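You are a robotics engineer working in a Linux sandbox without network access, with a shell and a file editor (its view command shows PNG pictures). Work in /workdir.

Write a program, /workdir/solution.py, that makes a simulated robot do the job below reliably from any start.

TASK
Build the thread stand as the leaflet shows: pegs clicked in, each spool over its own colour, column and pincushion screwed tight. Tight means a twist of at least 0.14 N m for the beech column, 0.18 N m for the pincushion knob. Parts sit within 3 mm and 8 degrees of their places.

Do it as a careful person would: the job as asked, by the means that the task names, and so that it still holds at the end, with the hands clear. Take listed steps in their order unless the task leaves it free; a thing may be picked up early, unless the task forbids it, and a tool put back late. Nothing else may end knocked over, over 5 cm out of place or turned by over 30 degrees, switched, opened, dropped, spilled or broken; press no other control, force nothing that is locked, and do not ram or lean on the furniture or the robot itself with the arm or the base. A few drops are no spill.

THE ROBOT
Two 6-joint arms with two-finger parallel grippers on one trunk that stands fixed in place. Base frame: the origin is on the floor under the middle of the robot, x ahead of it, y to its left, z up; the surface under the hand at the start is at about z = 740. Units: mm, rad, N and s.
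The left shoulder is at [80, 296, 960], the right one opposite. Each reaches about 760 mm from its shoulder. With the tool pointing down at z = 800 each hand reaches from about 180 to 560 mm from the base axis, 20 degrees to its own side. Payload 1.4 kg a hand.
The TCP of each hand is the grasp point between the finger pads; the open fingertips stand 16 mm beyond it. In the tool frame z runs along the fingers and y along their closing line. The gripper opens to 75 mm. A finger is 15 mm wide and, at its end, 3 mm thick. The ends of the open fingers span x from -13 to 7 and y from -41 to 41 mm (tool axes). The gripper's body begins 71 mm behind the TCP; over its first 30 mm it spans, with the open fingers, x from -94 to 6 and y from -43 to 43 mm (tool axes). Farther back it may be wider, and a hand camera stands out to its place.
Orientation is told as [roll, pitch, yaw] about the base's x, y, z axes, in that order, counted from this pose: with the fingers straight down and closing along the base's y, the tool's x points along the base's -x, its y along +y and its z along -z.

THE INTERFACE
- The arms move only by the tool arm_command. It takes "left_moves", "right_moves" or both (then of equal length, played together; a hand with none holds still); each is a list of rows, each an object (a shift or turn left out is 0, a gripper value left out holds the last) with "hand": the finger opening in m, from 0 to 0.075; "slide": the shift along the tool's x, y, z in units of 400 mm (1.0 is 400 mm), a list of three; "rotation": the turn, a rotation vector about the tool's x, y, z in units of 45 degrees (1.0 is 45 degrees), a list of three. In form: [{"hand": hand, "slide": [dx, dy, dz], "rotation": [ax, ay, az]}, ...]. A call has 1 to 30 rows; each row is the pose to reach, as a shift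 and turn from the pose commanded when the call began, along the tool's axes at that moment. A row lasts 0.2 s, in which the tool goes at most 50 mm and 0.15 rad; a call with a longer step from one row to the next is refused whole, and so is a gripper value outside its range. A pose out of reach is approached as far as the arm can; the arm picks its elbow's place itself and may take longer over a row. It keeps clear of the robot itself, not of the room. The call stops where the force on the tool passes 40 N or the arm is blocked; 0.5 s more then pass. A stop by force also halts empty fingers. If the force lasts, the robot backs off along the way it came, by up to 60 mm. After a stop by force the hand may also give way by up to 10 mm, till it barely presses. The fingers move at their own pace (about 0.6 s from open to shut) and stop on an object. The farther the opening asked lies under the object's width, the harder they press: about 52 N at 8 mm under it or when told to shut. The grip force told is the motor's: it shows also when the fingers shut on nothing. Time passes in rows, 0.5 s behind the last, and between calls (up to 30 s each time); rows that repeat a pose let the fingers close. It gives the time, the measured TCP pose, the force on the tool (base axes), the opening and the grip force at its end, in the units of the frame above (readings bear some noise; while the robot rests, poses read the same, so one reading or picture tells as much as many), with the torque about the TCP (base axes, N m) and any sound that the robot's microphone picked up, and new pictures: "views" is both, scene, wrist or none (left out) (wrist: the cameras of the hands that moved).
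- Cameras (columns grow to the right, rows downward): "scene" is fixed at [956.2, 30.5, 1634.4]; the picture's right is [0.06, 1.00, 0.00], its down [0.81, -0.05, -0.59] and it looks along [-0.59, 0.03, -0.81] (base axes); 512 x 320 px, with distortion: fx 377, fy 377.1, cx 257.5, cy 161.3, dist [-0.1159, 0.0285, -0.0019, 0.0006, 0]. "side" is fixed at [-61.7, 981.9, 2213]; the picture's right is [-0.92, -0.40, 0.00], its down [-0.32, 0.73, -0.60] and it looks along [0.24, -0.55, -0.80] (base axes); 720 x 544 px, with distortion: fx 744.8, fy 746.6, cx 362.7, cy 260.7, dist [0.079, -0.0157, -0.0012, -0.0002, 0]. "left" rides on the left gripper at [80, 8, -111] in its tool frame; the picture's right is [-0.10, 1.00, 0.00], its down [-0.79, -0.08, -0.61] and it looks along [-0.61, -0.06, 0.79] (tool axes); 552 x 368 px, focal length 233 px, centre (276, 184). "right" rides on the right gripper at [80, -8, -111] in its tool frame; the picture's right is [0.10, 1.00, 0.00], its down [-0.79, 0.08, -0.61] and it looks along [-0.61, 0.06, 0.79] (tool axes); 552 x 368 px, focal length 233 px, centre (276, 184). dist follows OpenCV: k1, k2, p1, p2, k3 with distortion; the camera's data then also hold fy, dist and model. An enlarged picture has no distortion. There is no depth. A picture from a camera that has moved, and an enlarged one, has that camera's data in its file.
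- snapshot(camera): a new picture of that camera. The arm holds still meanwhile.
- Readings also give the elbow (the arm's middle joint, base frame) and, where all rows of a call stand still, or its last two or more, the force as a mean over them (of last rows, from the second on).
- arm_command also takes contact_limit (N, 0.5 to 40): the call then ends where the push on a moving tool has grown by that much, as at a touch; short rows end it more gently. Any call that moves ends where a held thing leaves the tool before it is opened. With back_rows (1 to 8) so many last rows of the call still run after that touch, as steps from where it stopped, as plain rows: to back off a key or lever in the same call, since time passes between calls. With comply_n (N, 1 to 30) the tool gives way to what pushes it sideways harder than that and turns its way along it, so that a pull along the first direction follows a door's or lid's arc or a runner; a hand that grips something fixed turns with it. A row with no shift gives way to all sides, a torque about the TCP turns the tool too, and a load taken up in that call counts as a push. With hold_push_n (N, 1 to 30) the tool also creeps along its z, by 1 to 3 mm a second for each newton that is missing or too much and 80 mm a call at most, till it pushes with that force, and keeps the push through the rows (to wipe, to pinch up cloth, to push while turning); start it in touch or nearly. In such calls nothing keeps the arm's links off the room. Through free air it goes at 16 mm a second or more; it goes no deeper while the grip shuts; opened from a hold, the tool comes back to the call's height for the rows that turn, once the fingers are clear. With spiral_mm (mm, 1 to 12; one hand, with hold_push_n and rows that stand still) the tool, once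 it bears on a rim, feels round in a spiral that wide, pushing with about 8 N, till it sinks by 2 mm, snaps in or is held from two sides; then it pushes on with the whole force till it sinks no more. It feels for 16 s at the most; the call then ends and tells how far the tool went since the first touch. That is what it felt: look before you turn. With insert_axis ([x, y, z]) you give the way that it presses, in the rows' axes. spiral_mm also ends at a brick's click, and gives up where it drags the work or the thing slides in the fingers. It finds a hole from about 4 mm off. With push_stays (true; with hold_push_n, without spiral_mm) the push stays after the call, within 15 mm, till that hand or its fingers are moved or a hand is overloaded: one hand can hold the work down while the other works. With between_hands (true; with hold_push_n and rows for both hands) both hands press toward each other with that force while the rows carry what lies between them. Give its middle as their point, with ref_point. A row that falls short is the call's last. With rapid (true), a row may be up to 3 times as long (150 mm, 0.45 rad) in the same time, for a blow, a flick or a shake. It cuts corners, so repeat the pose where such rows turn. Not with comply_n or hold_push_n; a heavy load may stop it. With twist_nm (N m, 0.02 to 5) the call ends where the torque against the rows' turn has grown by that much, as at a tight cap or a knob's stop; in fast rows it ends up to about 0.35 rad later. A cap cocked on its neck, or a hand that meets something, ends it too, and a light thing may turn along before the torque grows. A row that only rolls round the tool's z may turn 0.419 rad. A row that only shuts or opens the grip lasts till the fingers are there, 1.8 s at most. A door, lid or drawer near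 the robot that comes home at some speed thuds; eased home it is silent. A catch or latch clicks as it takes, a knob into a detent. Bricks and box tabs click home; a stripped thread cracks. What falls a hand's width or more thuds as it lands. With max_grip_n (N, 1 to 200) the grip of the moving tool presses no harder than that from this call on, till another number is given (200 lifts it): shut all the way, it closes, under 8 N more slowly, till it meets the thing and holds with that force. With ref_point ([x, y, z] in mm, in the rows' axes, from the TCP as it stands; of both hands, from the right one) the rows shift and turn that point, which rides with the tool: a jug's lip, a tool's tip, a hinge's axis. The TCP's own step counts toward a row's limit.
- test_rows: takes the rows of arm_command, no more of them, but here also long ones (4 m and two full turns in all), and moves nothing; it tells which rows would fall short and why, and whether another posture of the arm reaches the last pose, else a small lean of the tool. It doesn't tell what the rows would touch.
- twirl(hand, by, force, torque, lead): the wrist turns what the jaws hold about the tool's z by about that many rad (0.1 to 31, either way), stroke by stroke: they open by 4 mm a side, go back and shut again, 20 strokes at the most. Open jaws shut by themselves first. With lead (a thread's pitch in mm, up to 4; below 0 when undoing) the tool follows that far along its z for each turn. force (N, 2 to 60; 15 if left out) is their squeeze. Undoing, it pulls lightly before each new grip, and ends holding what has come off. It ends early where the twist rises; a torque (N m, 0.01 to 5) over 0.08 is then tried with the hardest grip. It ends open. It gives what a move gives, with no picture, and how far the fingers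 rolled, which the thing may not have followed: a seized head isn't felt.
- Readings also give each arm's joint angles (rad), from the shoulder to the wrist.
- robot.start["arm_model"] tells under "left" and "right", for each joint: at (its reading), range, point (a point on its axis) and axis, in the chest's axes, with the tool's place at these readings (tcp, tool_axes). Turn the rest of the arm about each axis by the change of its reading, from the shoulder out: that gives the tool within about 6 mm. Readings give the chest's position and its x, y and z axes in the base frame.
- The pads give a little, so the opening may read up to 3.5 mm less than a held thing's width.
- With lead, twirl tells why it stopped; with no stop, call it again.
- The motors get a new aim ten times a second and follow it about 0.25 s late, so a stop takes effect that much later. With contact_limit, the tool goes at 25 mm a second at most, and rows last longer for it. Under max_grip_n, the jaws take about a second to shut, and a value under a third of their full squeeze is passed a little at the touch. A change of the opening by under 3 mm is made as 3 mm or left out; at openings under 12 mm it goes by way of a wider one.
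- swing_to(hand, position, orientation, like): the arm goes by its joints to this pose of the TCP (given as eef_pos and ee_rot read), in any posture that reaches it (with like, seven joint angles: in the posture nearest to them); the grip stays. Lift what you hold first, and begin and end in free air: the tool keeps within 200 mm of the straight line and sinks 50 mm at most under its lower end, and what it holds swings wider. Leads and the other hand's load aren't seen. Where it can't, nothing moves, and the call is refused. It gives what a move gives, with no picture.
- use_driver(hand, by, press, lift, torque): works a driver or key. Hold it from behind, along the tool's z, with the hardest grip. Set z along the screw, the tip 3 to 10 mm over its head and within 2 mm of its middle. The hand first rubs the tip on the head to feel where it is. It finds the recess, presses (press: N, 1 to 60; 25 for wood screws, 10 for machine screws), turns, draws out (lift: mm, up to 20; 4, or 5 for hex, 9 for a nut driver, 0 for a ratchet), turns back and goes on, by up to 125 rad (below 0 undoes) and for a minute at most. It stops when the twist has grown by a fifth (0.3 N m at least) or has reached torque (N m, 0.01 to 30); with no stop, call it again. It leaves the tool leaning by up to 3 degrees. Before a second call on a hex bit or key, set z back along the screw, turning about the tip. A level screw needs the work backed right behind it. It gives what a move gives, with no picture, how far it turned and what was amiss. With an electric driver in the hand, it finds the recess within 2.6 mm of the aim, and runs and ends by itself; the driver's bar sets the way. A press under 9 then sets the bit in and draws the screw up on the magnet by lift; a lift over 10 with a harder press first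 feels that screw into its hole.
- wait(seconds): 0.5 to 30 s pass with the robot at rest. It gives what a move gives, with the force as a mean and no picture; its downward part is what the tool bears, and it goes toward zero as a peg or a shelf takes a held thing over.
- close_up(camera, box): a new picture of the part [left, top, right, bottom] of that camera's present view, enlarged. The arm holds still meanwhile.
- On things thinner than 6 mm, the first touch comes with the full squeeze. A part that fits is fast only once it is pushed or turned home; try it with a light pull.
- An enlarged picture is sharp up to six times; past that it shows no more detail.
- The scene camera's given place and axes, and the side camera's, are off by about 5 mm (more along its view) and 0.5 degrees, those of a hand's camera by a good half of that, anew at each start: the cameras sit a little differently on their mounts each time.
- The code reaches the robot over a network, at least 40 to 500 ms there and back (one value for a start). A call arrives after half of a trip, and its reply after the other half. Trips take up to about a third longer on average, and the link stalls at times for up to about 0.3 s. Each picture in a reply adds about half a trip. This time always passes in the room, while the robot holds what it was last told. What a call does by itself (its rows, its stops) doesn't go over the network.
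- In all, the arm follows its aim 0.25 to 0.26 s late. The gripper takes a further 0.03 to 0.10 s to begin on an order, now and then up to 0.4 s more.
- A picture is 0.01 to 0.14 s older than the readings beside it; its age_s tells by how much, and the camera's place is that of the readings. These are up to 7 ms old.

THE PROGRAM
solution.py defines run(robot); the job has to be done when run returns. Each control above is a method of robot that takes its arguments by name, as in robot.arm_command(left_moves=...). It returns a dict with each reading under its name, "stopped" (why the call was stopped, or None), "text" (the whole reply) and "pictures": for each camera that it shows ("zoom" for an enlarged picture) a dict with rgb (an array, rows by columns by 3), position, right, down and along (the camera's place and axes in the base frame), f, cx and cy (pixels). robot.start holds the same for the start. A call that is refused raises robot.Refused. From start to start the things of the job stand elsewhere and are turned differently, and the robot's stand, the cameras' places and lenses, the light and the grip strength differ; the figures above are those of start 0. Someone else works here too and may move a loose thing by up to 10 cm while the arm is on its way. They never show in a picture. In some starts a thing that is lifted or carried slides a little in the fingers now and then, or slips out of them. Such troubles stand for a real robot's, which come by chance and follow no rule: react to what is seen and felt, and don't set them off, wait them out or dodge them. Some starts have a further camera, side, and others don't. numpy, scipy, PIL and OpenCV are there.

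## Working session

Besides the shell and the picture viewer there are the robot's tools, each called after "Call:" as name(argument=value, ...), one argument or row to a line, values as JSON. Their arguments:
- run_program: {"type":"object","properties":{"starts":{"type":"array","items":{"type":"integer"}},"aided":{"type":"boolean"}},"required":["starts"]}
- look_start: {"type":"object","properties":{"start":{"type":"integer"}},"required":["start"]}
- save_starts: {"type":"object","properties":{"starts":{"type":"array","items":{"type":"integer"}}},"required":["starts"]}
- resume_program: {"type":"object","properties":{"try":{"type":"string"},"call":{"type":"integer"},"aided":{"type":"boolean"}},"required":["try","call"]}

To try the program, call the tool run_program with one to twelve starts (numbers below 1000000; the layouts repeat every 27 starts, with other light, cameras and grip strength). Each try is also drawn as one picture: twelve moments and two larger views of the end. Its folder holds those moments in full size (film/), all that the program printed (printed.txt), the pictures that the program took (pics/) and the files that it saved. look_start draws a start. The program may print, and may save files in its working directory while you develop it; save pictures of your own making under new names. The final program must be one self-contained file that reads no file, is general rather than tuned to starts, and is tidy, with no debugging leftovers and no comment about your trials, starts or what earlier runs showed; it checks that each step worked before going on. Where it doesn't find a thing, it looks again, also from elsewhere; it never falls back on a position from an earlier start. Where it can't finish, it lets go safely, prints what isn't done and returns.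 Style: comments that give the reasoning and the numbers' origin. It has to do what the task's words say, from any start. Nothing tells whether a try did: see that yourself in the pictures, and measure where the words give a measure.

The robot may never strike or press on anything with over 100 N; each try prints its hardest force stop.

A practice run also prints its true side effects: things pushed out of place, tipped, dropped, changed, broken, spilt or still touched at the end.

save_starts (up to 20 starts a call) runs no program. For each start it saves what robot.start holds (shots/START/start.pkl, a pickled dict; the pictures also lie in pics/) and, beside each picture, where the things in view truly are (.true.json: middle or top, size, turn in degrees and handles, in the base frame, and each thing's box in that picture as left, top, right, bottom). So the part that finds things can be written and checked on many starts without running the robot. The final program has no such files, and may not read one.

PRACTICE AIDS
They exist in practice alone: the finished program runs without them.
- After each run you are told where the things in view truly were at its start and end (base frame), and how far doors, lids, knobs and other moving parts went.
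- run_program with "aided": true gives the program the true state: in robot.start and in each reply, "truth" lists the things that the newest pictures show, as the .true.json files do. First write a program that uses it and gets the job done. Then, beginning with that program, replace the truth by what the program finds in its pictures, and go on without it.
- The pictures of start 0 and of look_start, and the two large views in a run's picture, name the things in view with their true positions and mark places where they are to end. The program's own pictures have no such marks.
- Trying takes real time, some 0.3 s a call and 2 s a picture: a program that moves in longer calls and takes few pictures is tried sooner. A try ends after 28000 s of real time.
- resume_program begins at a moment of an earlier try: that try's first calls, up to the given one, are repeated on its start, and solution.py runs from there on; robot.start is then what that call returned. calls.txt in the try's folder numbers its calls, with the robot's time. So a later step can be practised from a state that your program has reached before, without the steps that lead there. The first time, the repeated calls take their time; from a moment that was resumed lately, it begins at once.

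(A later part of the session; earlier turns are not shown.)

```bash
cd /workdir && ls runs | tail -8 && grep -v "piece\|base base" runs/019_start20/notes.txt | awk '/#1[2-9][0-9]|#[2-9][0-9][0-9]/{f=1} f' | cut -c1-150 | head -210
```

```text
017_start8
018_start0
018_start12
018_start20
018_start5
019_start0
019_start12
019_start20
     #120 inspect peg sup 0.67 cov 1.00 [-0.4 -0.   3.4] [ 0.4  1.  -7.6] T(428 78 798 y-101 t2)
   excess 3.4
   shut peg 6.5
     #123 inspect peg sup 0.66 cov 1.00 [ 0.1 -0.1  1.5] [ 0.   0.1 -6.3] T(428 78 798 y-101 t2)
   excess 1.5
PLAN peg call 400 t=912 real 1242 [(np.float64(0.2), 'left', np.float64(0.0))]
     #124 spot peg sup 0.69 cov 1.00 [-0.4 -2.6 -1.4] [ 0.  -0.1  0. ] T(393 311 780 y-85 t0)
      new slots peg True
   down [ 1.4 -0.6 -0.8] [ 0.  -0.2 -0.4]
     #125 spot peg sup 0.61 cov 1.00 [ 1.2 -0.3 -1.1] [ 0.  -0.2  0. ] T(393 311 780 y-85 t0)
   aimed [ 0.7 -0.3 -0.6] [ 0.  -0.2 -0.4]
   shut peg 6.5
     #126 held peg sup 0.61 cov 0.50 [ 0.2 -0.4 -0.7] [ 0.1 -0.8  0. ] T(396 311 812 y-84 t0)
     #127 held peg sup 0.76 cov 0.51 [ 1.2  0.2 -3.1] [-0.  -1.2 -0. ] T(399 7 828 y179 t2)
   line_up aside 2.4 tilt 1.4 height 23.8
     #129 held peg sup 0.73 cov 0.50 [-0.1 -0.   0.5] [0.1 0.2 0. ] T(399 10 815 y179 t2)
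   line_up aside 1.6 tilt 0.1 height 10.3
   aimed [0.3 0.1]
   lowered [-0.3 -0.7  1.6] [-3.3  3.   4.1]
   coaxed [-0.2  0.1 -1. ] [-1.8  1.8  5.9]
   MISSED (0, 0)
     #131 held peg sup 0.77 cov 0.50 [-0.1 -0.   0.5] [0.  0.1 0. ] T(395 12 804 y180 t2)
   line_up aside 0.7 tilt 0.2 height -1.6
     #133 held peg sup 0.76 cov 0.50 [-0.1 -0.   0.4] [-0.   0.1 -0. ] T(395 12 804 y180 t2)
   line_up aside 0.9 tilt 0.1 height -1.9
     #135 held peg sup 0.74 cov 0.50 [-0.1 -0.   0.1] [ 0.2 -0.1  0. ] T(395 12 804 y180 t2)
   line_up aside 1.0 tilt 0.3 height -2.0
     #137 held peg sup 0.78 cov 0.50 [ 0.1  0.1 -0.2] [-0.2  0.  -0. ] T(399 9 821 y180 t2)
   line_up aside 0.8 tilt 0.1 height 15.4
     #139 held peg sup 0.78 cov 0.50 [-0.   0.   0.1] [-0.  0. -0.] T(398 10 815 y180 t2)
   line_up aside 1.0 tilt 0.1 height 8.6
   aimed [0.3 0.3]
   lowered [ 0.3 -0.3  1.9] [0.1 0.1 4.7]
   coaxed [-1.5 -1.2 -2.3] [-0.7  0.1  6.2]
   pressed 9 [-1.6 -0.6 -3.2] [-2.1  2.7 11.5] False
      !! 442 heard: snap
   pressed 14 [-1.6 -0.3 -7.1] [ 2.  -2.  16.4] True
     #143 inspect peg sup 0.60 cov 1.00 [-0.1 -0.   1.7] [ 0.3  0.1 -5.3] T(395 12 798 y180 t1)
   excess 1.7
PLAN spool call 447 t=995 real 1377 [(np.float64(0.4), 'right', 10), (np.float64(0.5), 'right', 10), (np.float64(1.3), 'right', 20), (np.float64(1.4),
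     #144 spot yellow spool sup 0.73 cov 1.00 [-0.7 -2.3  1. ] [-0.5  0.  -2.3] T(434 -203 764 y147 t0)
      new slots yellow spool True
   down [ 0.4  0.2 -0.8] [-0.   0.   0.4]
     #145 spot yellow spool sup 0.73 cov 1.00 [-0.3  0.1  0.3] [-0.5 -0.   0.8] T(434 -203 764 y147 t0)
   aimed [ 0.7  0.1 -1.1] [ 0.1  0.  -0.3]
   shut spool 27.7
     #146 held yellow spool sup 0.73 cov 0.84 [ 0.6 -0.2 -0.8] [-0.1  0.1  0.1] T(431 -204 793 y151 t1)
     #147 held yellow spool sup 0.69 cov 0.84 [-0.  0.  0.] [-0.  -0.1  0. ] T(499 71 879 y170 t2)
     #149 inspect peg sup 0.26 cov 0.98 [ 0.2 -0.2  0.1] [-0.2 -0.1 -0.1] T(499 69 798 y-9 t0)
   line_up aside 12.6 tilt 2.2 height 26.5
     #150 held yellow spool sup 0.68 cov 0.84 [ 0.1  0.1 -0.4] [ 0.1 -0.  -0.1] T(504 63 863 y170 t1)
      new slots base False
     #152 inspect peg sup 0.11 cov 0.48 [-0.1  0.  -0. ] [0.1 0.1 0. ] T(499 69 798 y-9 t0)
   line_up aside 14.8 tilt 2.9 height 10.8
     #153 held yellow spool sup 0.69 cov 0.84 [-0. -0. -0.] [-0. -0.  0.] T(513 55 861 y170 t1)
     #155 inspect peg sup 0.08 cov 0.82 [-0.2 -0.2 -0.3] [ 0.1 -0.  -0. ] T(499 69 798 y-9 t0)
   line_up aside 11.6 tilt 2.1 height 9.9
     #156 held yellow spool sup 0.69 cov 0.85 [0.1 0.  0. ] [-0.  0.  0.] T(515 46 853 y170 t0)
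      new slots base False
     #158 inspect peg sup 0.08 cov 0.82 [-0.6 -0.3 -0.6] [ 0.  -0.1  0. ] T(499 69 798 y-9 t0)
   line_up aside 9.4 tilt 1.6 height 1.2
     #159 held yellow spool sup 0.69 cov 0.84 [-0. -0. -0.] [ 0. -0. -0.] T(518 39 852 y170 t0)
     #161 inspect peg sup 0.07 cov 0.86 [-0.1 -0.3 -0.2] [ 0. -0.  0.] T(499 69 798 y-9 t0)
   line_up aside 1.1 tilt 0.2 height 0.9
     #162 held yellow spool sup 0.68 cov 0.84 [-0.  0.  0.] [-0. -0.  0.] T(518 39 854 y170 t0)
     #164 inspect peg sup 0.09 cov 0.88 [ 0.4 -0.2  0.2] [ 0.   0.1 -0. ] T(499 69 798 y-9 t0)
   line_up aside 5.4 tilt 0.8 height 1.2
   lowered [ 0.7 -1.1 -8.4] [-10.5  -8.    0.3]
   slid [-0.2  1.1  3.9] [6.4 5.6 0.7]
     #167 find base sup 0.75 cov 1.00 [ 0.7 -0.2 -0.5] [  0.   -0.1 -39.2] T(456 24 760 y64 t0)
      new slots base False
SETBACK the base has been found again call 490 t=1076 real 1480
     #169 inspect yellow spool sup 0.10 cov 0.71 [ 0.1 -0.1 -0.6] [0.  0.1 0. ] T(516 39 782 y170 t0)
     #171 inspect yellow spool sup 0.09 cov 0.90 [ -0.5   0.2 -10. ] [-0.   0.  -1.1] T(516 39 782 y170 t0)
     #173 inspect yellow spool sup 0.06 cov 0.95 [-0.   0.4  1.3] [ 0.  -0.1 -3.9] T(516 39 782 y170 t0)
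     #194 confirm green spool sup 0.74 cov 1.00 [-1.9 -0.5  1.6] [ 0.1 -0.  -1.4] T(460 -263 764 y-154 t0)
      new slots green spool True
hunted green spool [ 461.8 -271.   744.2] 0.0 T(460 -263 764 y-154 t0)
SETBACK no yellow spool can be found call 556 t=1340 real 1824
PLAN spool call 557 t=1372 real 1843 [(np.float64(0.4), 'right', 10), (np.float64(0.5), 'right', 10), (np.float64(0.8), 'right', 20), (np.float64(1.2)
     #201 spot red spool sup 0.70 cov 1.00 [4.7 5.1 0.8] [ 0.  -0.1 -2.4] T(523 -229 764 y-42 t0)
      new slots red spool True
   down [-1.3 -2.1  0. ] [ 0.1  0.3 -0.1]
     #202 spot red spool sup 0.70 cov 1.00 [-0.6 -0.4  0.1] [-0.  -0.1 -0.4] T(523 -229 764 y-42 t0)
   aimed [-0.6 -0.2  0.2] [0.5 0.3 0.4]
   shut spool 28.7
     #203 held red spool sup 0.73 cov 0.88 [-0.4 -0.4 -0.4] [-0.  -0.1  0. ] T(519 -230 786 y-42 t1)
     #204 held red spool sup 0.65 cov 0.88 [-0.1 -0.   0.2] [ 0. -0. -0.] T(516 -1 869 y-34 t2)
     #206 inspect peg sup 0.70 cov 1.00 [0.1 0.1 0. ] [-0.   0.  -2.5] T(512 -3 798 y-144 t0)
   line_up aside 1.5 tilt 0.3 height 15.9
     #207 held red spool sup 0.67 cov 0.89 [ 0.   0.1 -0.2] [ 0.  0. -0.] T(514 -2 863 y-34 t1)
     #209 inspect peg sup 0.79 cov 0.91 [0.1 0.1 0. ] [-0.   0.1 -4.6] T(512 -3 798 y-144 t0)
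   line_up aside 0.4 tilt 0.3 height 10.2
   aimed [0.3 0.3]
   lowered [-0.2 -0.2 -2.9] [-9.1 -6.6  0.8]
   coaxed [ -3.3   0.7 -19. ] [-7.8 -5.4  0.7]
   slid [-1.4 -0.7  0.8] [7.1 5.3 0.3]
     #212 inspect red spool sup 0.15 cov 0.95 [ 0.2  0.2 -0.5] [ 0.1 -0.6  3.7] T(511 -4 803 y-33 t1)
     #214 inspect red spool sup 0.56 cov 0.94 [-0.9  0.5  0.3] [ 0.2 -1.3 -0.2] T(511 -4 803 y-33 t1)
   excess 0.3
PLAN spool call 586 t=1432 real 1923 [(np.float64(0.1), 'right', 10), (np.float64(0.2), 'right', 10), (np.float64(0.5), 'right', 20)]
     #215 spot green spool sup 0.68 cov 1.00 [ 1.2 -0.7  0.6] [ 0.1 -0.1  1. ] T(460 -263 764 y-154 t0)
   down [-0.2 -2.3  0.3] [-0.3 -0.2 -0.4]
     #216 spot green spool sup 0.70 cov 1.00 [ 0.8 -0.8 -0.1] [ 0.1 -0.2  1.9] T(460 -263 764 y-154 t0)
   aimed [-1.5 -0.1  0.3] [ 0.3 -0.  -2.3]
   shut spool 28.6
     #217 held green spool sup 0.76 cov 0.85 [ 0.5 -0.1 -0.3] [ 0.  -0.1 -0. ] T(461 -263 795 y-154 t0)
     #218 held green spool sup 0.68 cov 0.85 [-0. -0. -0.] [ 0.  -0.1 -0. ] T(429 82 869 y-128 t2)
     #220 inspect peg sup 0.68 cov 1.00 [0.4 0.2 0.1] [ 0.4 -0.  -0.9] T(427 78 798 y-101 t1)
   line_up aside 1.0 tilt 0.2 height 17.0
     #221 held green spool sup 0.67 cov 0.85 [-0.1  0.1 -0.1] [ 0.  0. -0.] T(427 80 863 y-128 t1)
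     #223 inspect peg sup 0.76 cov 0.90 [0.3 0.1 0.3] [ 0.2  0.4 -0. ] T(427 78 798 y-101 t1)
   line_up aside 1.3 tilt 0.2 height 10.4
   aimed [ 0.3 -0.3]
   lowered [-1.8  0.5 -3.3] [-4.7 -5.9  2. ]
   coaxed [ -3.5  -1.1 -17.7] [-0.7 -1.4  2.8]
   slid [-1.5 -0.8  5.8] [3.9 4.6 1.4]
     #226 inspect green spool sup 0.51 cov 0.95 [0.3 0.1 0.4] [ 0.7 -1.2 -3.5] T(426 78 803 y-129 t2)
   excess 0.4
PLAN spool call 615 t=1487 real 2005 [(np.float64(0.2), 'right', 10), (np.float64(0.2), 'right', 10)]
     #227 spot white spool sup 0.66 cov 1.00 [7.7 1.5 1.8] [-0.1  0.1 -1. ] T(371 -339 764 y-131 t0)
      new slots white spool True
     #228 spot white spool sup 0.66 cov 1.00 [-0.1  0.6  0. ] [0.1 0.1 0. ] T(371 -339 764 y-131 t0)
   down [ 0.7 -1.3 -0.2] [-0.1 -0.1  0. ]
     #229 spot white spool sup 0.58 cov 1.00 [ 1.2  0.1 -0.6] [-0.1 -0.1 -3.4] T(371 -339 764 y-131 t0)
   aimed [-0.6 -0.8  0.3] [ 0.5 -0.1  2.8]
   shut spool 28.7
     #230 held white spool sup 0.67 cov 0.86 [ 0.4 -0.1 -0.2] [ 0.4  0.1 -0.1] T(374 -339 797 y-131 t1)
     #231 held white spool sup 0.69 cov 0.86 [ 0.   0.1 -0.1] [-0.1 -0.   0. ] T(451 -39 872 y-122 t3)
     #233 inspect peg sup 0.69 cov 1.00 [ 0.4 -0.   0. ] [ 0.  -0.2 -2. ] T(448 -38 798 y-102 t0)
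   line_up aside 4.1 tilt 0.7 height 19.6
     #234 held white spool sup 0.68 cov 0.86 [-0.1  0.   0. ] [-0.  0.  0.] T(451 -38 861 y-122 t1)
     #236 inspect peg sup 0.73 cov 0.86 [ 0.2 -0.   0.1] [ 0.1  0.2 -0. ] T(448 -38 798 y-102 t0)
   line_up aside 2.2 tilt 0.5 height 8.8
   aimed [0.2 0.1]
   lowered [-1.1 -0.6 -4.8] [-8.3 -6.1  0.6]
   slid [ 0.2 -0.2  4.9] [1.7 0.2 1.1]
     #239 inspect white spool sup 0.24 cov 0.95 [ 0.1 -0.4  0.3] [ 0.1 -0.3 -0.3] T(447 -38 803 y-123 t1)
     #241 inspect white spool sup 0.42 cov 0.95 [-0.6  0.1  0.8] [ 0.7 -0.4 -8.4] T(447 -38 803 y-123 t1)
   excess 0.8
PLAN spool call 648 t=1549 real 2083 [(np.float64(0.2), 'right', 10)]
     #242 spot blue spool sup 0.71 cov 1.00 [9.  2.1 1.4] [-0.  -0.   1.8] T(435 -316 764 y-72 t0)
      new slots blue spool True
     #243 spot blue spool sup 0.72 cov 1.00 [-0.7  1.   0.4] [0.  0.  0.1] T(435 -316 764 y-72 t0)
   down [-0.1 -1.3  0.2] [-0.1  0.2 -0.5]
     #244 spot blue spool sup 0.65 cov 1.00 [ 0.4  0.1 -0.2] [ 0.  -0.1 -2.6] T(435 -316 764 y-72 t0)
   aimed [-0.1 -0.9  0.4] [0.3 0.  2.1]
   shut spool 27.9
     #245 held blue spool sup 0.75 cov 0.84 [-0.2  0.1  0. ] [ 0.4 -0.  -0.1] T(434 -316 792 y-72 t0)
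     #246 held blue spool sup 0.73 cov 0.84 [ 0.1  0.  -0.1] [-0.  0.  0.] T(399 15 873 y-62 t3)
     #248 inspect peg sup 0.67 cov 1.00 [0.3 0.1 0.1] [ 0.9 -0.   1.1] T(395 12 798 y180 t1)
   line_up aside 1.4 tilt 0.4 height 20.6
     #249 held blue spool sup 0.73 cov 0.84 [-0.  -0.  -0.1] [-0. -0.  0.] T(397 13 859 y-62 t1)
     #251 inspect peg sup 0.70 cov 0.84 [0.2 0.1 0.2] [ 0.8  0.2 -0. ] T(395 12 798 y180 t1)
   line_up aside 1.3 tilt 0.3 height 7.4
   aimed [-0.5 -0.3]
   lowered [-1.2 -1.  -3.8] [-4.1 -3.5  2. ]
   slid [ 0.1 -0.2  5. ] [0.9 0.3 0.6]
     #254 inspect blue spool sup 0.70 cov 0.95 [ 0.5 -0.1  1.4] [ 0.7 -0.3 -0.5] T(396 13 803 y-62 t1)
   excess 1.4
SETBACK no yellow spool can be found call 726 t=1819 real 2449
SETBACK no yellow spool can be found call 778 t=2063 real 2753
SETBACK no yellow spool can be found call 829 t=2308 real 3051
SETBACK no yellow spool can be found call 880 t=2555 real 3352
SETBACK no yellow spool can be found call 932 t=2800 real 3633
SETBACK no yellow spool can be found call 983 t=3046 real 3905
SETBACK no yellow spool can be found call 1035 t=3293 real 4194
SETBACK no yellow spool can be found call 1086 t=3541 real 4481
SETBACK no yellow spool can be found call 1138 t=3788 real 4780
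SETBACK no yellow spool can be found call 1189 t=4035 real 5085
SETBACK no yellow spool can be found call 1240 t=4283 real 5399
SETBACK no yellow spool can be found call 1292 t=4533 real 5716
SETBACK no yellow spool can be found call 1344 t=4782 real 6019
SETBACK no yellow spool can be found call 1396 t=5032 real 6316
END call 1399 t=5073 real 6341
```

```bash
cd /workdir && grep -E "#1(4[3-9]|5[0-9]|6[0-9]) " runs/019_start20/notes.txt | grep base | cut -c1-150; python3 vw.py 019_start20 148 151 154 157 163 165
```

```text
     #148 base base sup 0.59 cov 0.18 [-0.5 -1.2  1.2] [ 0.7 -1.3 -7.8] T(456 24 760 y64 t0)
     #151 base base sup 0.60 cov 0.20 [ 1.  -0.6 -0.6] [ -0.2   0.6 -10.2] T(456 24 760 y64 t0)
     #154 base base sup 0.52 cov 0.21 [ 0.5 -0.5  0.6] [ 0.2 -0.2 -8.5] T(456 24 760 y64 t0)
     #157 base base sup 0.44 cov 0.30 [ 0.2  0.7 -0.4] [ 0.   0.3 -5.6] T(456 24 760 y64 t0)
     #160 base base sup 0.42 cov 0.30 [ 0.7 -1.1 -0.3] [0.7 0.6 1.3] T(456 24 760 y64 t0)
     #163 base base sup 0.47 cov 0.29 [-4.5 -3.5  1.9] [ 1.  -2.5  2.1] T(456 24 760 y64 t0)
     #165 base base sup 0.41 cov 0.33 [ 1.   1.2 -1.6] [ 1.3  0.  -3.1] T(456 24 760 y64 t0)
     #166 base base sup 0.32 cov 0.32 [ 9.4  4.6 -3.3] [-1.1  4.3 -1.8] T(456 24 760 y64 t0)
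     #167 find base sup 0.75 cov 1.00 [ 0.7 -0.2 -0.5] [  0.   -0.1 -39.2] T(456 24 760 y64 t0)
     #168 base base sup 0.75 cov 1.00 [-0.1 -0.1 -0.1] [-0.1 -0.  -0. ] T(456 24 760 y64 t0)
(368, 552, 3)
```

View /workdir/v/m.png

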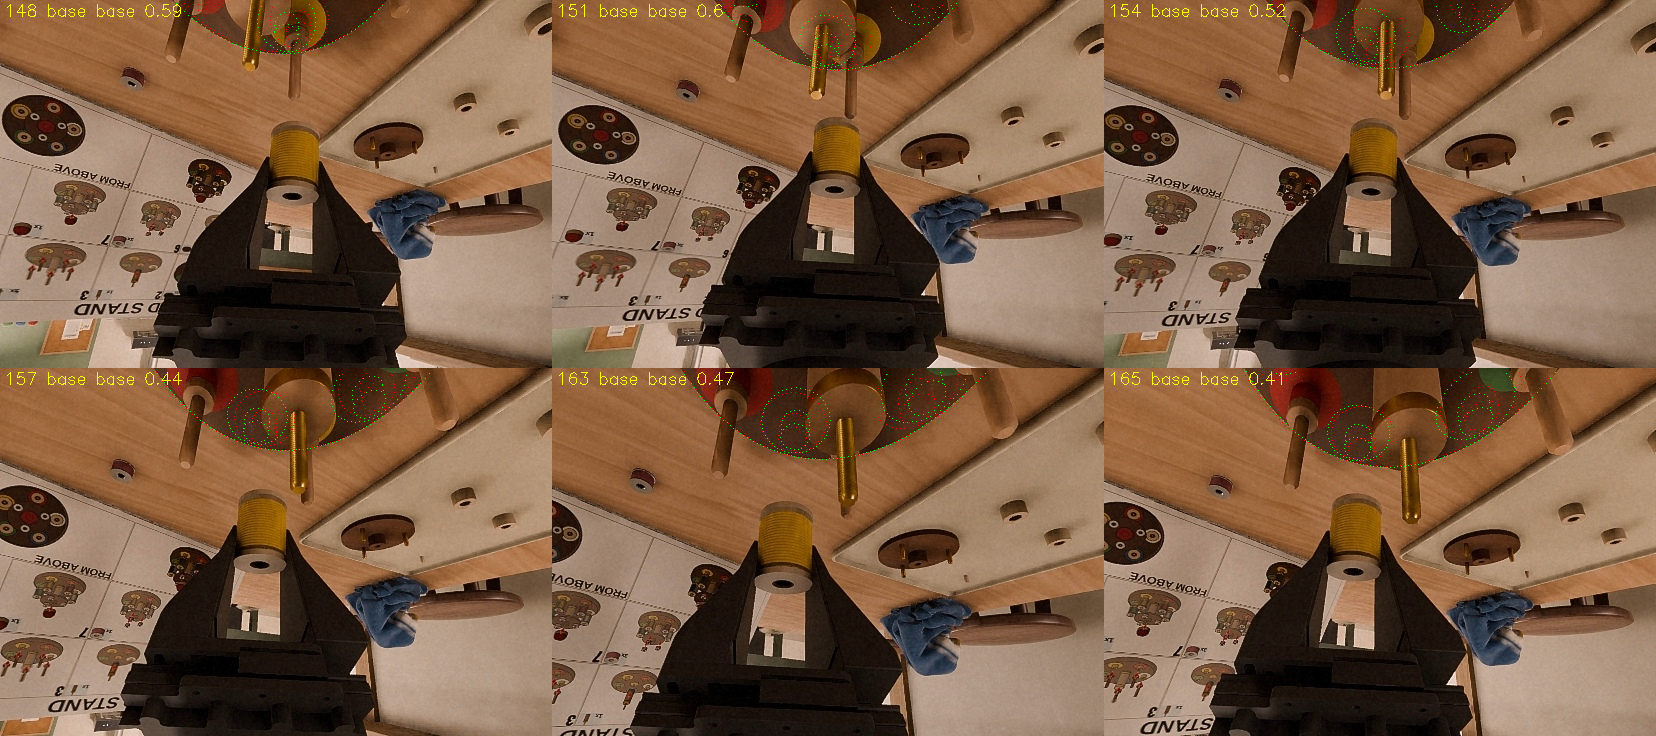

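```bash
cd /workdir && grep -v "piece\|base base" runs/019_start12/notes.txt | awk '/PLAN spool/{f=1} f' | sed 's/np.float64//g' | cut -c1-130 | grep -v "held\|   down\|   aimed\|new slots" | head -190
```

```text
PLAN spool call 1337 t=2236 real 3385 [((0.3), 'right', (0.0)), ((0.3), 'right', (0.0)), ((0.4), 'right', 10), ((0.4), 'right', (0
     #410 spot red spool sup 0.65 cov 1.00 [-0.9 -2.5  1.3] [-0.2  0.1  0. ] T(280 -239 764 y-87 t0)
     #411 spot red spool sup 0.69 cov 1.00 [ 0.6 -0.6 -0.6] [-0.2  0.1 -1.8] T(280 -239 764 y-87 t0)
   shut spool 27.7
     #415 inspect peg sup 0.75 cov 0.98 [0.2 0.1 0. ] [ 0.2 -0.3  0. ] T(285 -53 797 y-165 t0)
   line_up aside 0.6 tilt 0.2 height 19.6
     #418 inspect peg sup 0.74 cov 0.78 [0.1 0.1 0.1] [ 0.  -0.1 -0.1] T(285 -53 797 y-165 t0)
   line_up aside 0.4 tilt 0.1 height 6.9
   lowered [-2.  -0.6 -3.7] [-1.7 -2.5  1.5]
   slid [ 0.1 -0.   4.5] [1.  0.8 1.1]
     #421 inspect red spool sup 0.69 cov 0.95 [-0.1  0.5  1.5] [ 0.1 -0.2  0. ] T(285 -52 803 y-58 t0)
   excess 1.5
PLAN spool call 1363 t=2288 real 3443 [((0.0), 'right', (0.0)), ((0.0), 'right', (0.0)), ((0.1), 'right', 10)]
     #422 spot green spool sup 0.68 cov 1.00 [ 0.5 -1.2  0.2] [-0.4 -0.1  0. ] T(380 -353 764 y-167 t0)
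     #423 spot green spool sup 0.65 cov 1.00 [ 0.1  0.5 -0.7] [-0.3 -0.   1.7] T(380 -353 764 y-167 t0)
   shut spool 28.9
     #427 inspect peg sup 0.67 cov 1.00 [ 0.1  0.2 -0. ] [ 0.3  0.2 -1.8] T(380 17 798 y-108 t0)
   line_up aside 2.6 tilt 0.7 height 25.5
     #430 inspect peg sup 0.71 cov 0.90 [0.  0.1 0. ] [0.2 0.3 1.7] T(380 17 798 y-108 t0)
   line_up aside 2.3 tilt 0.5 height 10.5
   lowered [-1.7 -0.1 -2.8] [-2.2 -1.7  2.7]
   coaxed [ -3.2  -1.2 -14.1] [-1.7 -2.   1.4]
   slid [-0.8 -1.5  5.1] [ 0.7 -0.6 -0.3]
     #433 inspect green spool sup 0.60 cov 0.95 [ 0.4 -0.2  0.7] [ 0.8 -0.7  6. ] T(380 16 803 y-112 t1)
   excess 0.7
PLAN spool call 1390 t=2335 real 3510 [((0.0), 'right', (0.0)), ((0.0), 'right', (0.0))]
     #434 spot white spool sup 0.66 cov 1.00 [-1.2 -2.1  0.8] [-0.1  0.2  0. ] T(319 -359 764 y41 t0)
     #435 spot white spool sup 0.63 cov 1.00 [ 0.3  0.8 -0.9] [-0.   0.3 -1.2] T(319 -359 764 y41 t0)
   shut spool 28.9
     #439 inspect peg sup 0.69 cov 1.00 [-0.   0.2 -0. ] [ 0.4  0.1 -2.5] T(262 16 797 y-171 t0)
   line_up aside 2.9 tilt 3.0 height 22.3
     #442 inspect peg sup 0.69 cov 0.81 [-0.   0.1 -0. ] [-0.  -0.  -3.6] T(262 16 797 y-171 t0)
   line_up aside 1.1 tilt 0.2 height 10.6
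   lowered [-1.1 -0.7 -3.4] [-2.7 -4.8  1.2]
   coaxed [ -2.2  -0.2 -12.4] [-1.  -1.5  3.3]
   slid [-1.1 -0.4  1.3] [-0.9 -1.5 -0.6]
     #445 inspect white spool sup 0.33 cov 0.94 [-0.9 -0.3  0.5] [ 1.  -0.7 -4.2] T(261 15 803 y140 t1)
     #447 inspect white spool sup 0.36 cov 0.94 [-0.6 -0.5  0.9] [ 0.9 -0.9 -1.2] T(261 15 803 y140 t1)
   excess 0.9
PLAN spool call 1422 t=2393 real 3583 [((0.0), 'right', (0.0))]
     #448 spot yellow spool sup 0.65 cov 1.00 [ 1.2 -2.   0.6] [-0. -0. -0.] T(325 -196 764 y-28 t0)
     #449 spot yellow spool sup 0.67 cov 1.00 [-0.5  0.7 -0.2] [-0.   0.  -0.6] T(325 -196 764 y-28 t0)
   shut spool 28.7
     #453 inspect peg sup 0.67 cov 1.00 [0.3 0.  0.1] [-0.1 -0.3  0. ] T(358 -52 798 y-178 t0)
   line_up aside 0.8 tilt 0.2 height 20.8
     #456 inspect peg sup 0.71 cov 0.74 [0.3 0.1 0.1] [-0.1  0.   0. ] T(358 -52 798 y-178 t0)
   line_up aside 2.5 tilt 0.2 height 8.7
   lowered [-0.8 -0.7 -3.9] [-2.9 -2.2  2.5]
   slid [-0.7 -0.5  3.2] [-0.3 -0.9 -0.1]
     #459 inspect yellow spool sup 0.52 cov 0.95 [ 0.3 -0.5  0.9] [ 0.6 -0.5  3.3] T(358 -53 803 y-27 t1)
   excess 0.9
     #478 confirm blue spool sup 0.23 cov 1.00 [-22.2  25.9  -0.8] [-38.7  46.8 121. ] T(380 16 803 y-112 t1)
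     #479 confirm blue spool sup 0.24 cov 1.00 [-8.3 21.4 -2.2] [-28.2  47.2 110.9] T(380 16 803 y-112 t1)
     #480 confirm blue spool sup 0.08 cov 1.00 [  0.1 -17.1  -1.9] [  5.7   4.3 -44.8] T(380 16 803 y-112 t1)
     #481 confirm blue spool sup 0.23 cov 1.00 [ 6.9 -9.8  1.6] [-1.3 -2.4 -1.2] T(380 16 803 y-112 t1)
     #488 confirm blue spool sup 0.72 cov 1.00 [ 0.8 -0.1  0.1] [-0.5 -0.8 -0. ] T(471 -300 764 y-60 t0)
hunted blue spool [ 452.9 -304.7  743.9] 0.0 T(471 -300 764 y-60 t0)
PLAN spool call 1510 t=2700 real 4028 [((0.1), 'right', 10)]
     #489 spot blue spool sup 0.71 cov 1.00 [-0.1 -0.9 -0.3] [ 0.1 -0.2 -0. ] T(471 -300 764 y-60 t0)
     #490 spot blue spool sup 0.70 cov 1.00 [ 0.8  0.6 -0.2] [ 0.  -0.3  0.5] T(471 -300 764 y-60 t0)
   shut spool 28.9
     #494 inspect peg sup 0.62 cov 1.00 [0.4 0.5 0.2] [ 0.5 -0.4 -0.4] T(321 59 798 y-114 t0)
   line_up aside 1.3 tilt 1.4 height 19.9
     #497 inspect peg sup 0.62 cov 0.84 [0.3 0.4 0.3] [0.1 0.  0.9] T(321 59 798 y-114 t0)
   line_up aside 1.3 tilt 0.2 height 8.0
   lowered [-1.  -1.7 -4.9] [-2.8 -2.9  2. ]
   slid [-1.1  0.5  3. ] [2.  2.  0.8]
     #500 inspect blue spool sup 0.60 cov 0.95 [-0.1  0.5  1.8] [ 0.6 -0.5  1.9] T(321 60 804 y-9 t0)
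   excess 1.8
PLAN shelf call 1535 t=2740 real 4075 [((0.4), 'left', 10)]
     #501 spot shelf sup 0.77 cov 0.87 [ 2.6 -4.9  0.9] [-0.1 -0.1 16. ] T(479 259 757 y-70 t0)
     #502 spot shelf sup 0.77 cov 0.88 [-0.3 -0.4 -0.2] [ 0.  -0.1 18.4] T(479 259 757 y-70 t0)
     #503 spot shelf sup 0.68 cov 0.84 [0.5 1.3 0.1] [-0.1 -0.1  7.3] T(479 259 757 y-70 t0)
   shut shelf 20.3
     #507 inspect column sup 0.41 cov 0.34 [ 0.1 -0.2  0.1] [0.1 0.  1.2] T(321 -3 818 y149 t0)
   line_up aside 4.1 tilt 1.2 height 16.5
     #510 inspect column sup 0.45 cov 0.30 [ 0.1 -0.2  0.1] [0.  0.  0.3] T(321 -3 818 y149 t0)
   line_up aside 2.7 tilt 0.2 height 5.5
     #513 inspect column sup 0.45 cov 0.26 [ 0.2 -0.1  0.1] [ 0.1 -0.  -1. ] T(321 -3 818 y149 t0)
   line_up aside 2.2 tilt 0.0 height 5.5
   lowered [-1.1  0.5 -5.5] [-5.2  3.8 -0.2]
   slid [-1.3  1.   0.9] [-2.4  3.8 -0.6]
     #516 inspect shelf sup 0.75 cov 0.94 [-0.9  0.7  0.9] [ -0.1  -0.1 -50.8] T(320 -2 849 y-116 t0)
   excess 0.9
PLAN bobbin call 1569 t=2796 real 4137 [((1.3), 'right', (0.0)), ((1.3), 'right', (0.0)), ((1.4), 'right', (0.0))]
     #517 spot bobbin sup 0.47 cov 1.00 [ 0.8 -1.  -0. ] [ 0.7 -1.4 -0.1] T(373 -247 750 y-168 t0)
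     #518 spot bobbin sup 0.64 cov 1.00 [-0.5 -0.8  0.6] [0.1 0.2 0.1] T(373 -247 750 y-168 t0)
   shut bobbin 19.8
     #522 inspect shelf sup 0.71 cov 0.86 [-2.   1.4 -1.3] [ 0.1 -0.1 -1.2] T(320 -2 849 y-116 t0)
   line_up aside 1.1 tilt 1.8 height 17.3
     #525 inspect shelf sup 0.70 cov 0.83 [-2.   1.2 -1.3] [ 0.  -0.1  0.1] T(320 -2 849 y-116 t0)
   line_up aside 1.8 tilt 0.4 height 10.9
   lowered [-1.7 -1.2 -5.1] [-2.2 -4.2  1.6]
   slid [-3.2 -1.  -0.1] [-1.  -0.4 -1.3]
     #528 inspect bobbin sup 0.12 cov 0.65 [ 0.2  0.  -5.6] [ 0.  0. -0.] T(316 31 849 y-64 t0)
     #530 inspect bobbin sup 0.11 cov 1.00 [-0.8 -0.1  6.1] [ 0.  -0.1  0.8] T(316 31 849 y-64 t0)
     #532 inspect bobbin sup 0.30 cov 0.65 [-0.2 -0.6 -4.5] [ 0.1 -0.1  5.3] T(316 31 849 y-64 t0)
     #547 confirm bobbin sup 0.27 cov 1.00 [ 9.4 -3.6  0.4] [  0.7   4.2 -28.7] T(316 31 849 y-64 t0)
     #548 confirm bobbin sup 0.35 cov 1.00 [ -7.2 -11.4   3.4] [-11.   -1.8  23.8] T(316 31 849 y-64 t0)
     #555 confirm bobbin sup 0.33 cov 1.00 [16.   5.9  0.7] [  1.   -8.3 -27.9] T(316 31 849 y-64 t0)
     #556 confirm bobbin sup 0.29 cov 1.00 [-7.1 -4.8  5.3] [-4.2 -8.1 -4.2] T(316 31 849 y-64 t0)
SETBACK the right hand can't get a view of [ 192. -213.  750.] call 1669 t=3117 real 4540
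PLAN bobbin call 1669 t=3117 real 4540 [((1.0), 'right', (0.0)), ((1.0), 'right', (0.0)), ((1.1), 'right', (0.0))]
     #563 spot bobbin sup 0.48 cov 1.00 [ 1.5 -0.9  0.1] [-0.1 -0.8 -0.1] T(339 -299 750 y-127 t0)
     #564 spot bobbin sup 0.60 cov 1.00 [-0.2 -0.3 -0.3] [ 0.5 -0.2  0.1] T(339 -299 750 y-127 t0)
   shut bobbin 19.6
     #568 inspect shelf sup 0.65 cov 0.85 [-1.6 -0.1 -1.8] [ 0.2 -0.2  2.9] T(321 -4 849 y-112 t0)
   line_up aside 3.2 tilt 0.6 height 20.0
     #571 inspect shelf sup 0.72 cov 0.80 [-1.4 -0.5 -1.7] [ 0.3 -0.1  0.5] T(321 -4 849 y-112 t0)
   line_up aside 1.4 tilt 0.3 height 9.6
   lowered [-2.1 -2.  -3.7] [-1.8 -2.2  1.2]
   slid [-3.7 -0.6  8.9] [2.4 4.9 4.6]
   coaxed [-4.6  0.2  8.7] [-1.3 -1.8  6.4]
     #574 inspect bobbin sup 0.41 cov 0.80 [-2.3 -1.  -1.2] [ 0.1 -0.1 -6.3] T(315 31 849 y-60 t0)
   excess -1.2
SETBACK the right hand can't get a view of [ 193. -214.  749.] call 1750 t=3409 real 4945
     #617 confirm bobbin sup 0.34 cov 1.00 [ -9.6 -16.5   0.8] [ -3.8 -11.9 -30.4] T(315 31 849 y-60 t0)
     #618 confirm bobbin sup 0.31 cov 1.00 [-8.8 -4.8  5.6] [-4.  -8.4 -4. ] T(315 31 849 y-60 t0)
SETBACK the right hand can't get a view of [ 192. -212.  749.] call 1807 t=3662 real 5301
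SETBACK the right hand can't get a view of [ 192. -212.  749.] call 1860 t=3905 real 5651
SETBACK the right hand can't get a view of [ 192. -213.  750.] call 1912 t=4146 real 5987
     #679 confirm bobbin sup 0.24 cov 1.00 [-11.7 -11.6  -2.2] [ -2.3  13.5 -29.1] T(315 31 849 y-60 t0)
     #680 confirm bobbin sup 0.31 cov 1.00 [10.2 -1.   2.8] [  9.  -12.2  27.8] T(315 31 849 y-60 t0)
SETBACK the right hand can't get a view of [ 192. -212.  749.] call 1970 t=4400 real 6320
     #711 confirm bobbin sup 0.27 cov 1.00 [14.5 -6.3 -0.1] [-0.5 -1.8 -7.6] T(315 31 849 y-60 t0)
     #712 confirm bobbin sup 0.30 cov 1.00 [-10.2 -11.5   4.3] [-7.6 -4.9 24.9] T(315 31 849 y-60 t0)
SETBACK the right hand can't get a view of [ 192. -213.  750.] call 2027 t=4652 real 6649
SETBACK the right hand can't get a view of [ 193. -212.  750.] call 2079 t=4893 real 6956
SETBACK the right hand can't get a view of [ 193. -212.  749.] call 2131 t=5135 real 7257
     #785 confirm bobbin sup 0.38 cov 1.00 [18.1  0.2 -0.1] [ -5.9 -14.2  37. ] T(315 31 849 y-60 t0)
     #786 confirm bobbin sup 0.30 cov 1.00 [ -9.1 -11.4   4.7] [-9.4 -9.3 22.9] T(315 31 849 y-60 t0)
SETBACK the right hand can't get a view of [ 192. -212.  749.] call 2187 t=5388 real 7578
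     #805 confirm bobbin sup 0.24 cov 1.00 [ 0.8 -0.4  3. ] [  5.  -11.1  -1.3] T(315 31 849 y-60 t0)
     #806 confirm bobbin sup 0.29 cov 1.00 [-2.2 -9.8  7.2] [ -41.2  -50.7 -126.2] T(315 31 849 y-60 t0)
SETBACK the right hand can't get a view of [ 191. -212.  750.] call 2245 t=5644 real 7908
     #837 confirm bobbin sup 0.40 cov 1.00 [14.7  0.1  0.6] [  0.1 -12.6   0.4] T(315 31 849 y-60 t0)
     #838 confirm bobbin sup 0.28 cov 1.00 [-8.5 -6.7  1.3] [ 6.4 -2.4  6.7] T(315 31 849 y-60 t0)
SETBACK the right hand can't get a view of [ 192. -212.  750.] call 2301 t=5896 real 8219
SETBACK the right hand can't get a view of [ 192. -212.  750.] call 2353 t=6138 real 8525
SETBACK no bobbin can be found call 2405 t=6379 real 8867
     #905 confirm bobbin sup 0.27 cov 1.00 [4.7 3.8 1.7] [  1.2  -1.3 118.8] T(315 31 849 y-60 t0)
     #906 confirm bobbin sup 0.29 cov 1.00 [ 5.4 -8.2  1.9] [ 6.1 -9.3 27.7] T(315 31 849 y-60 t0)
SETBACK the right hand can't get a view of [ 191. -211.  749.] call 2463 t=6635 real 9219
END call 2466 t=6675 real 9245
```

```bash
cd /workdir && python3 vw.py 019_start12 523 525 528 530 532 574 && cp v/m.png v/m1.png && python3 vw.py 019_start12 507 510 516 421 445 447
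```

```text
(368, 552, 3)
(368, 552, 3)
```

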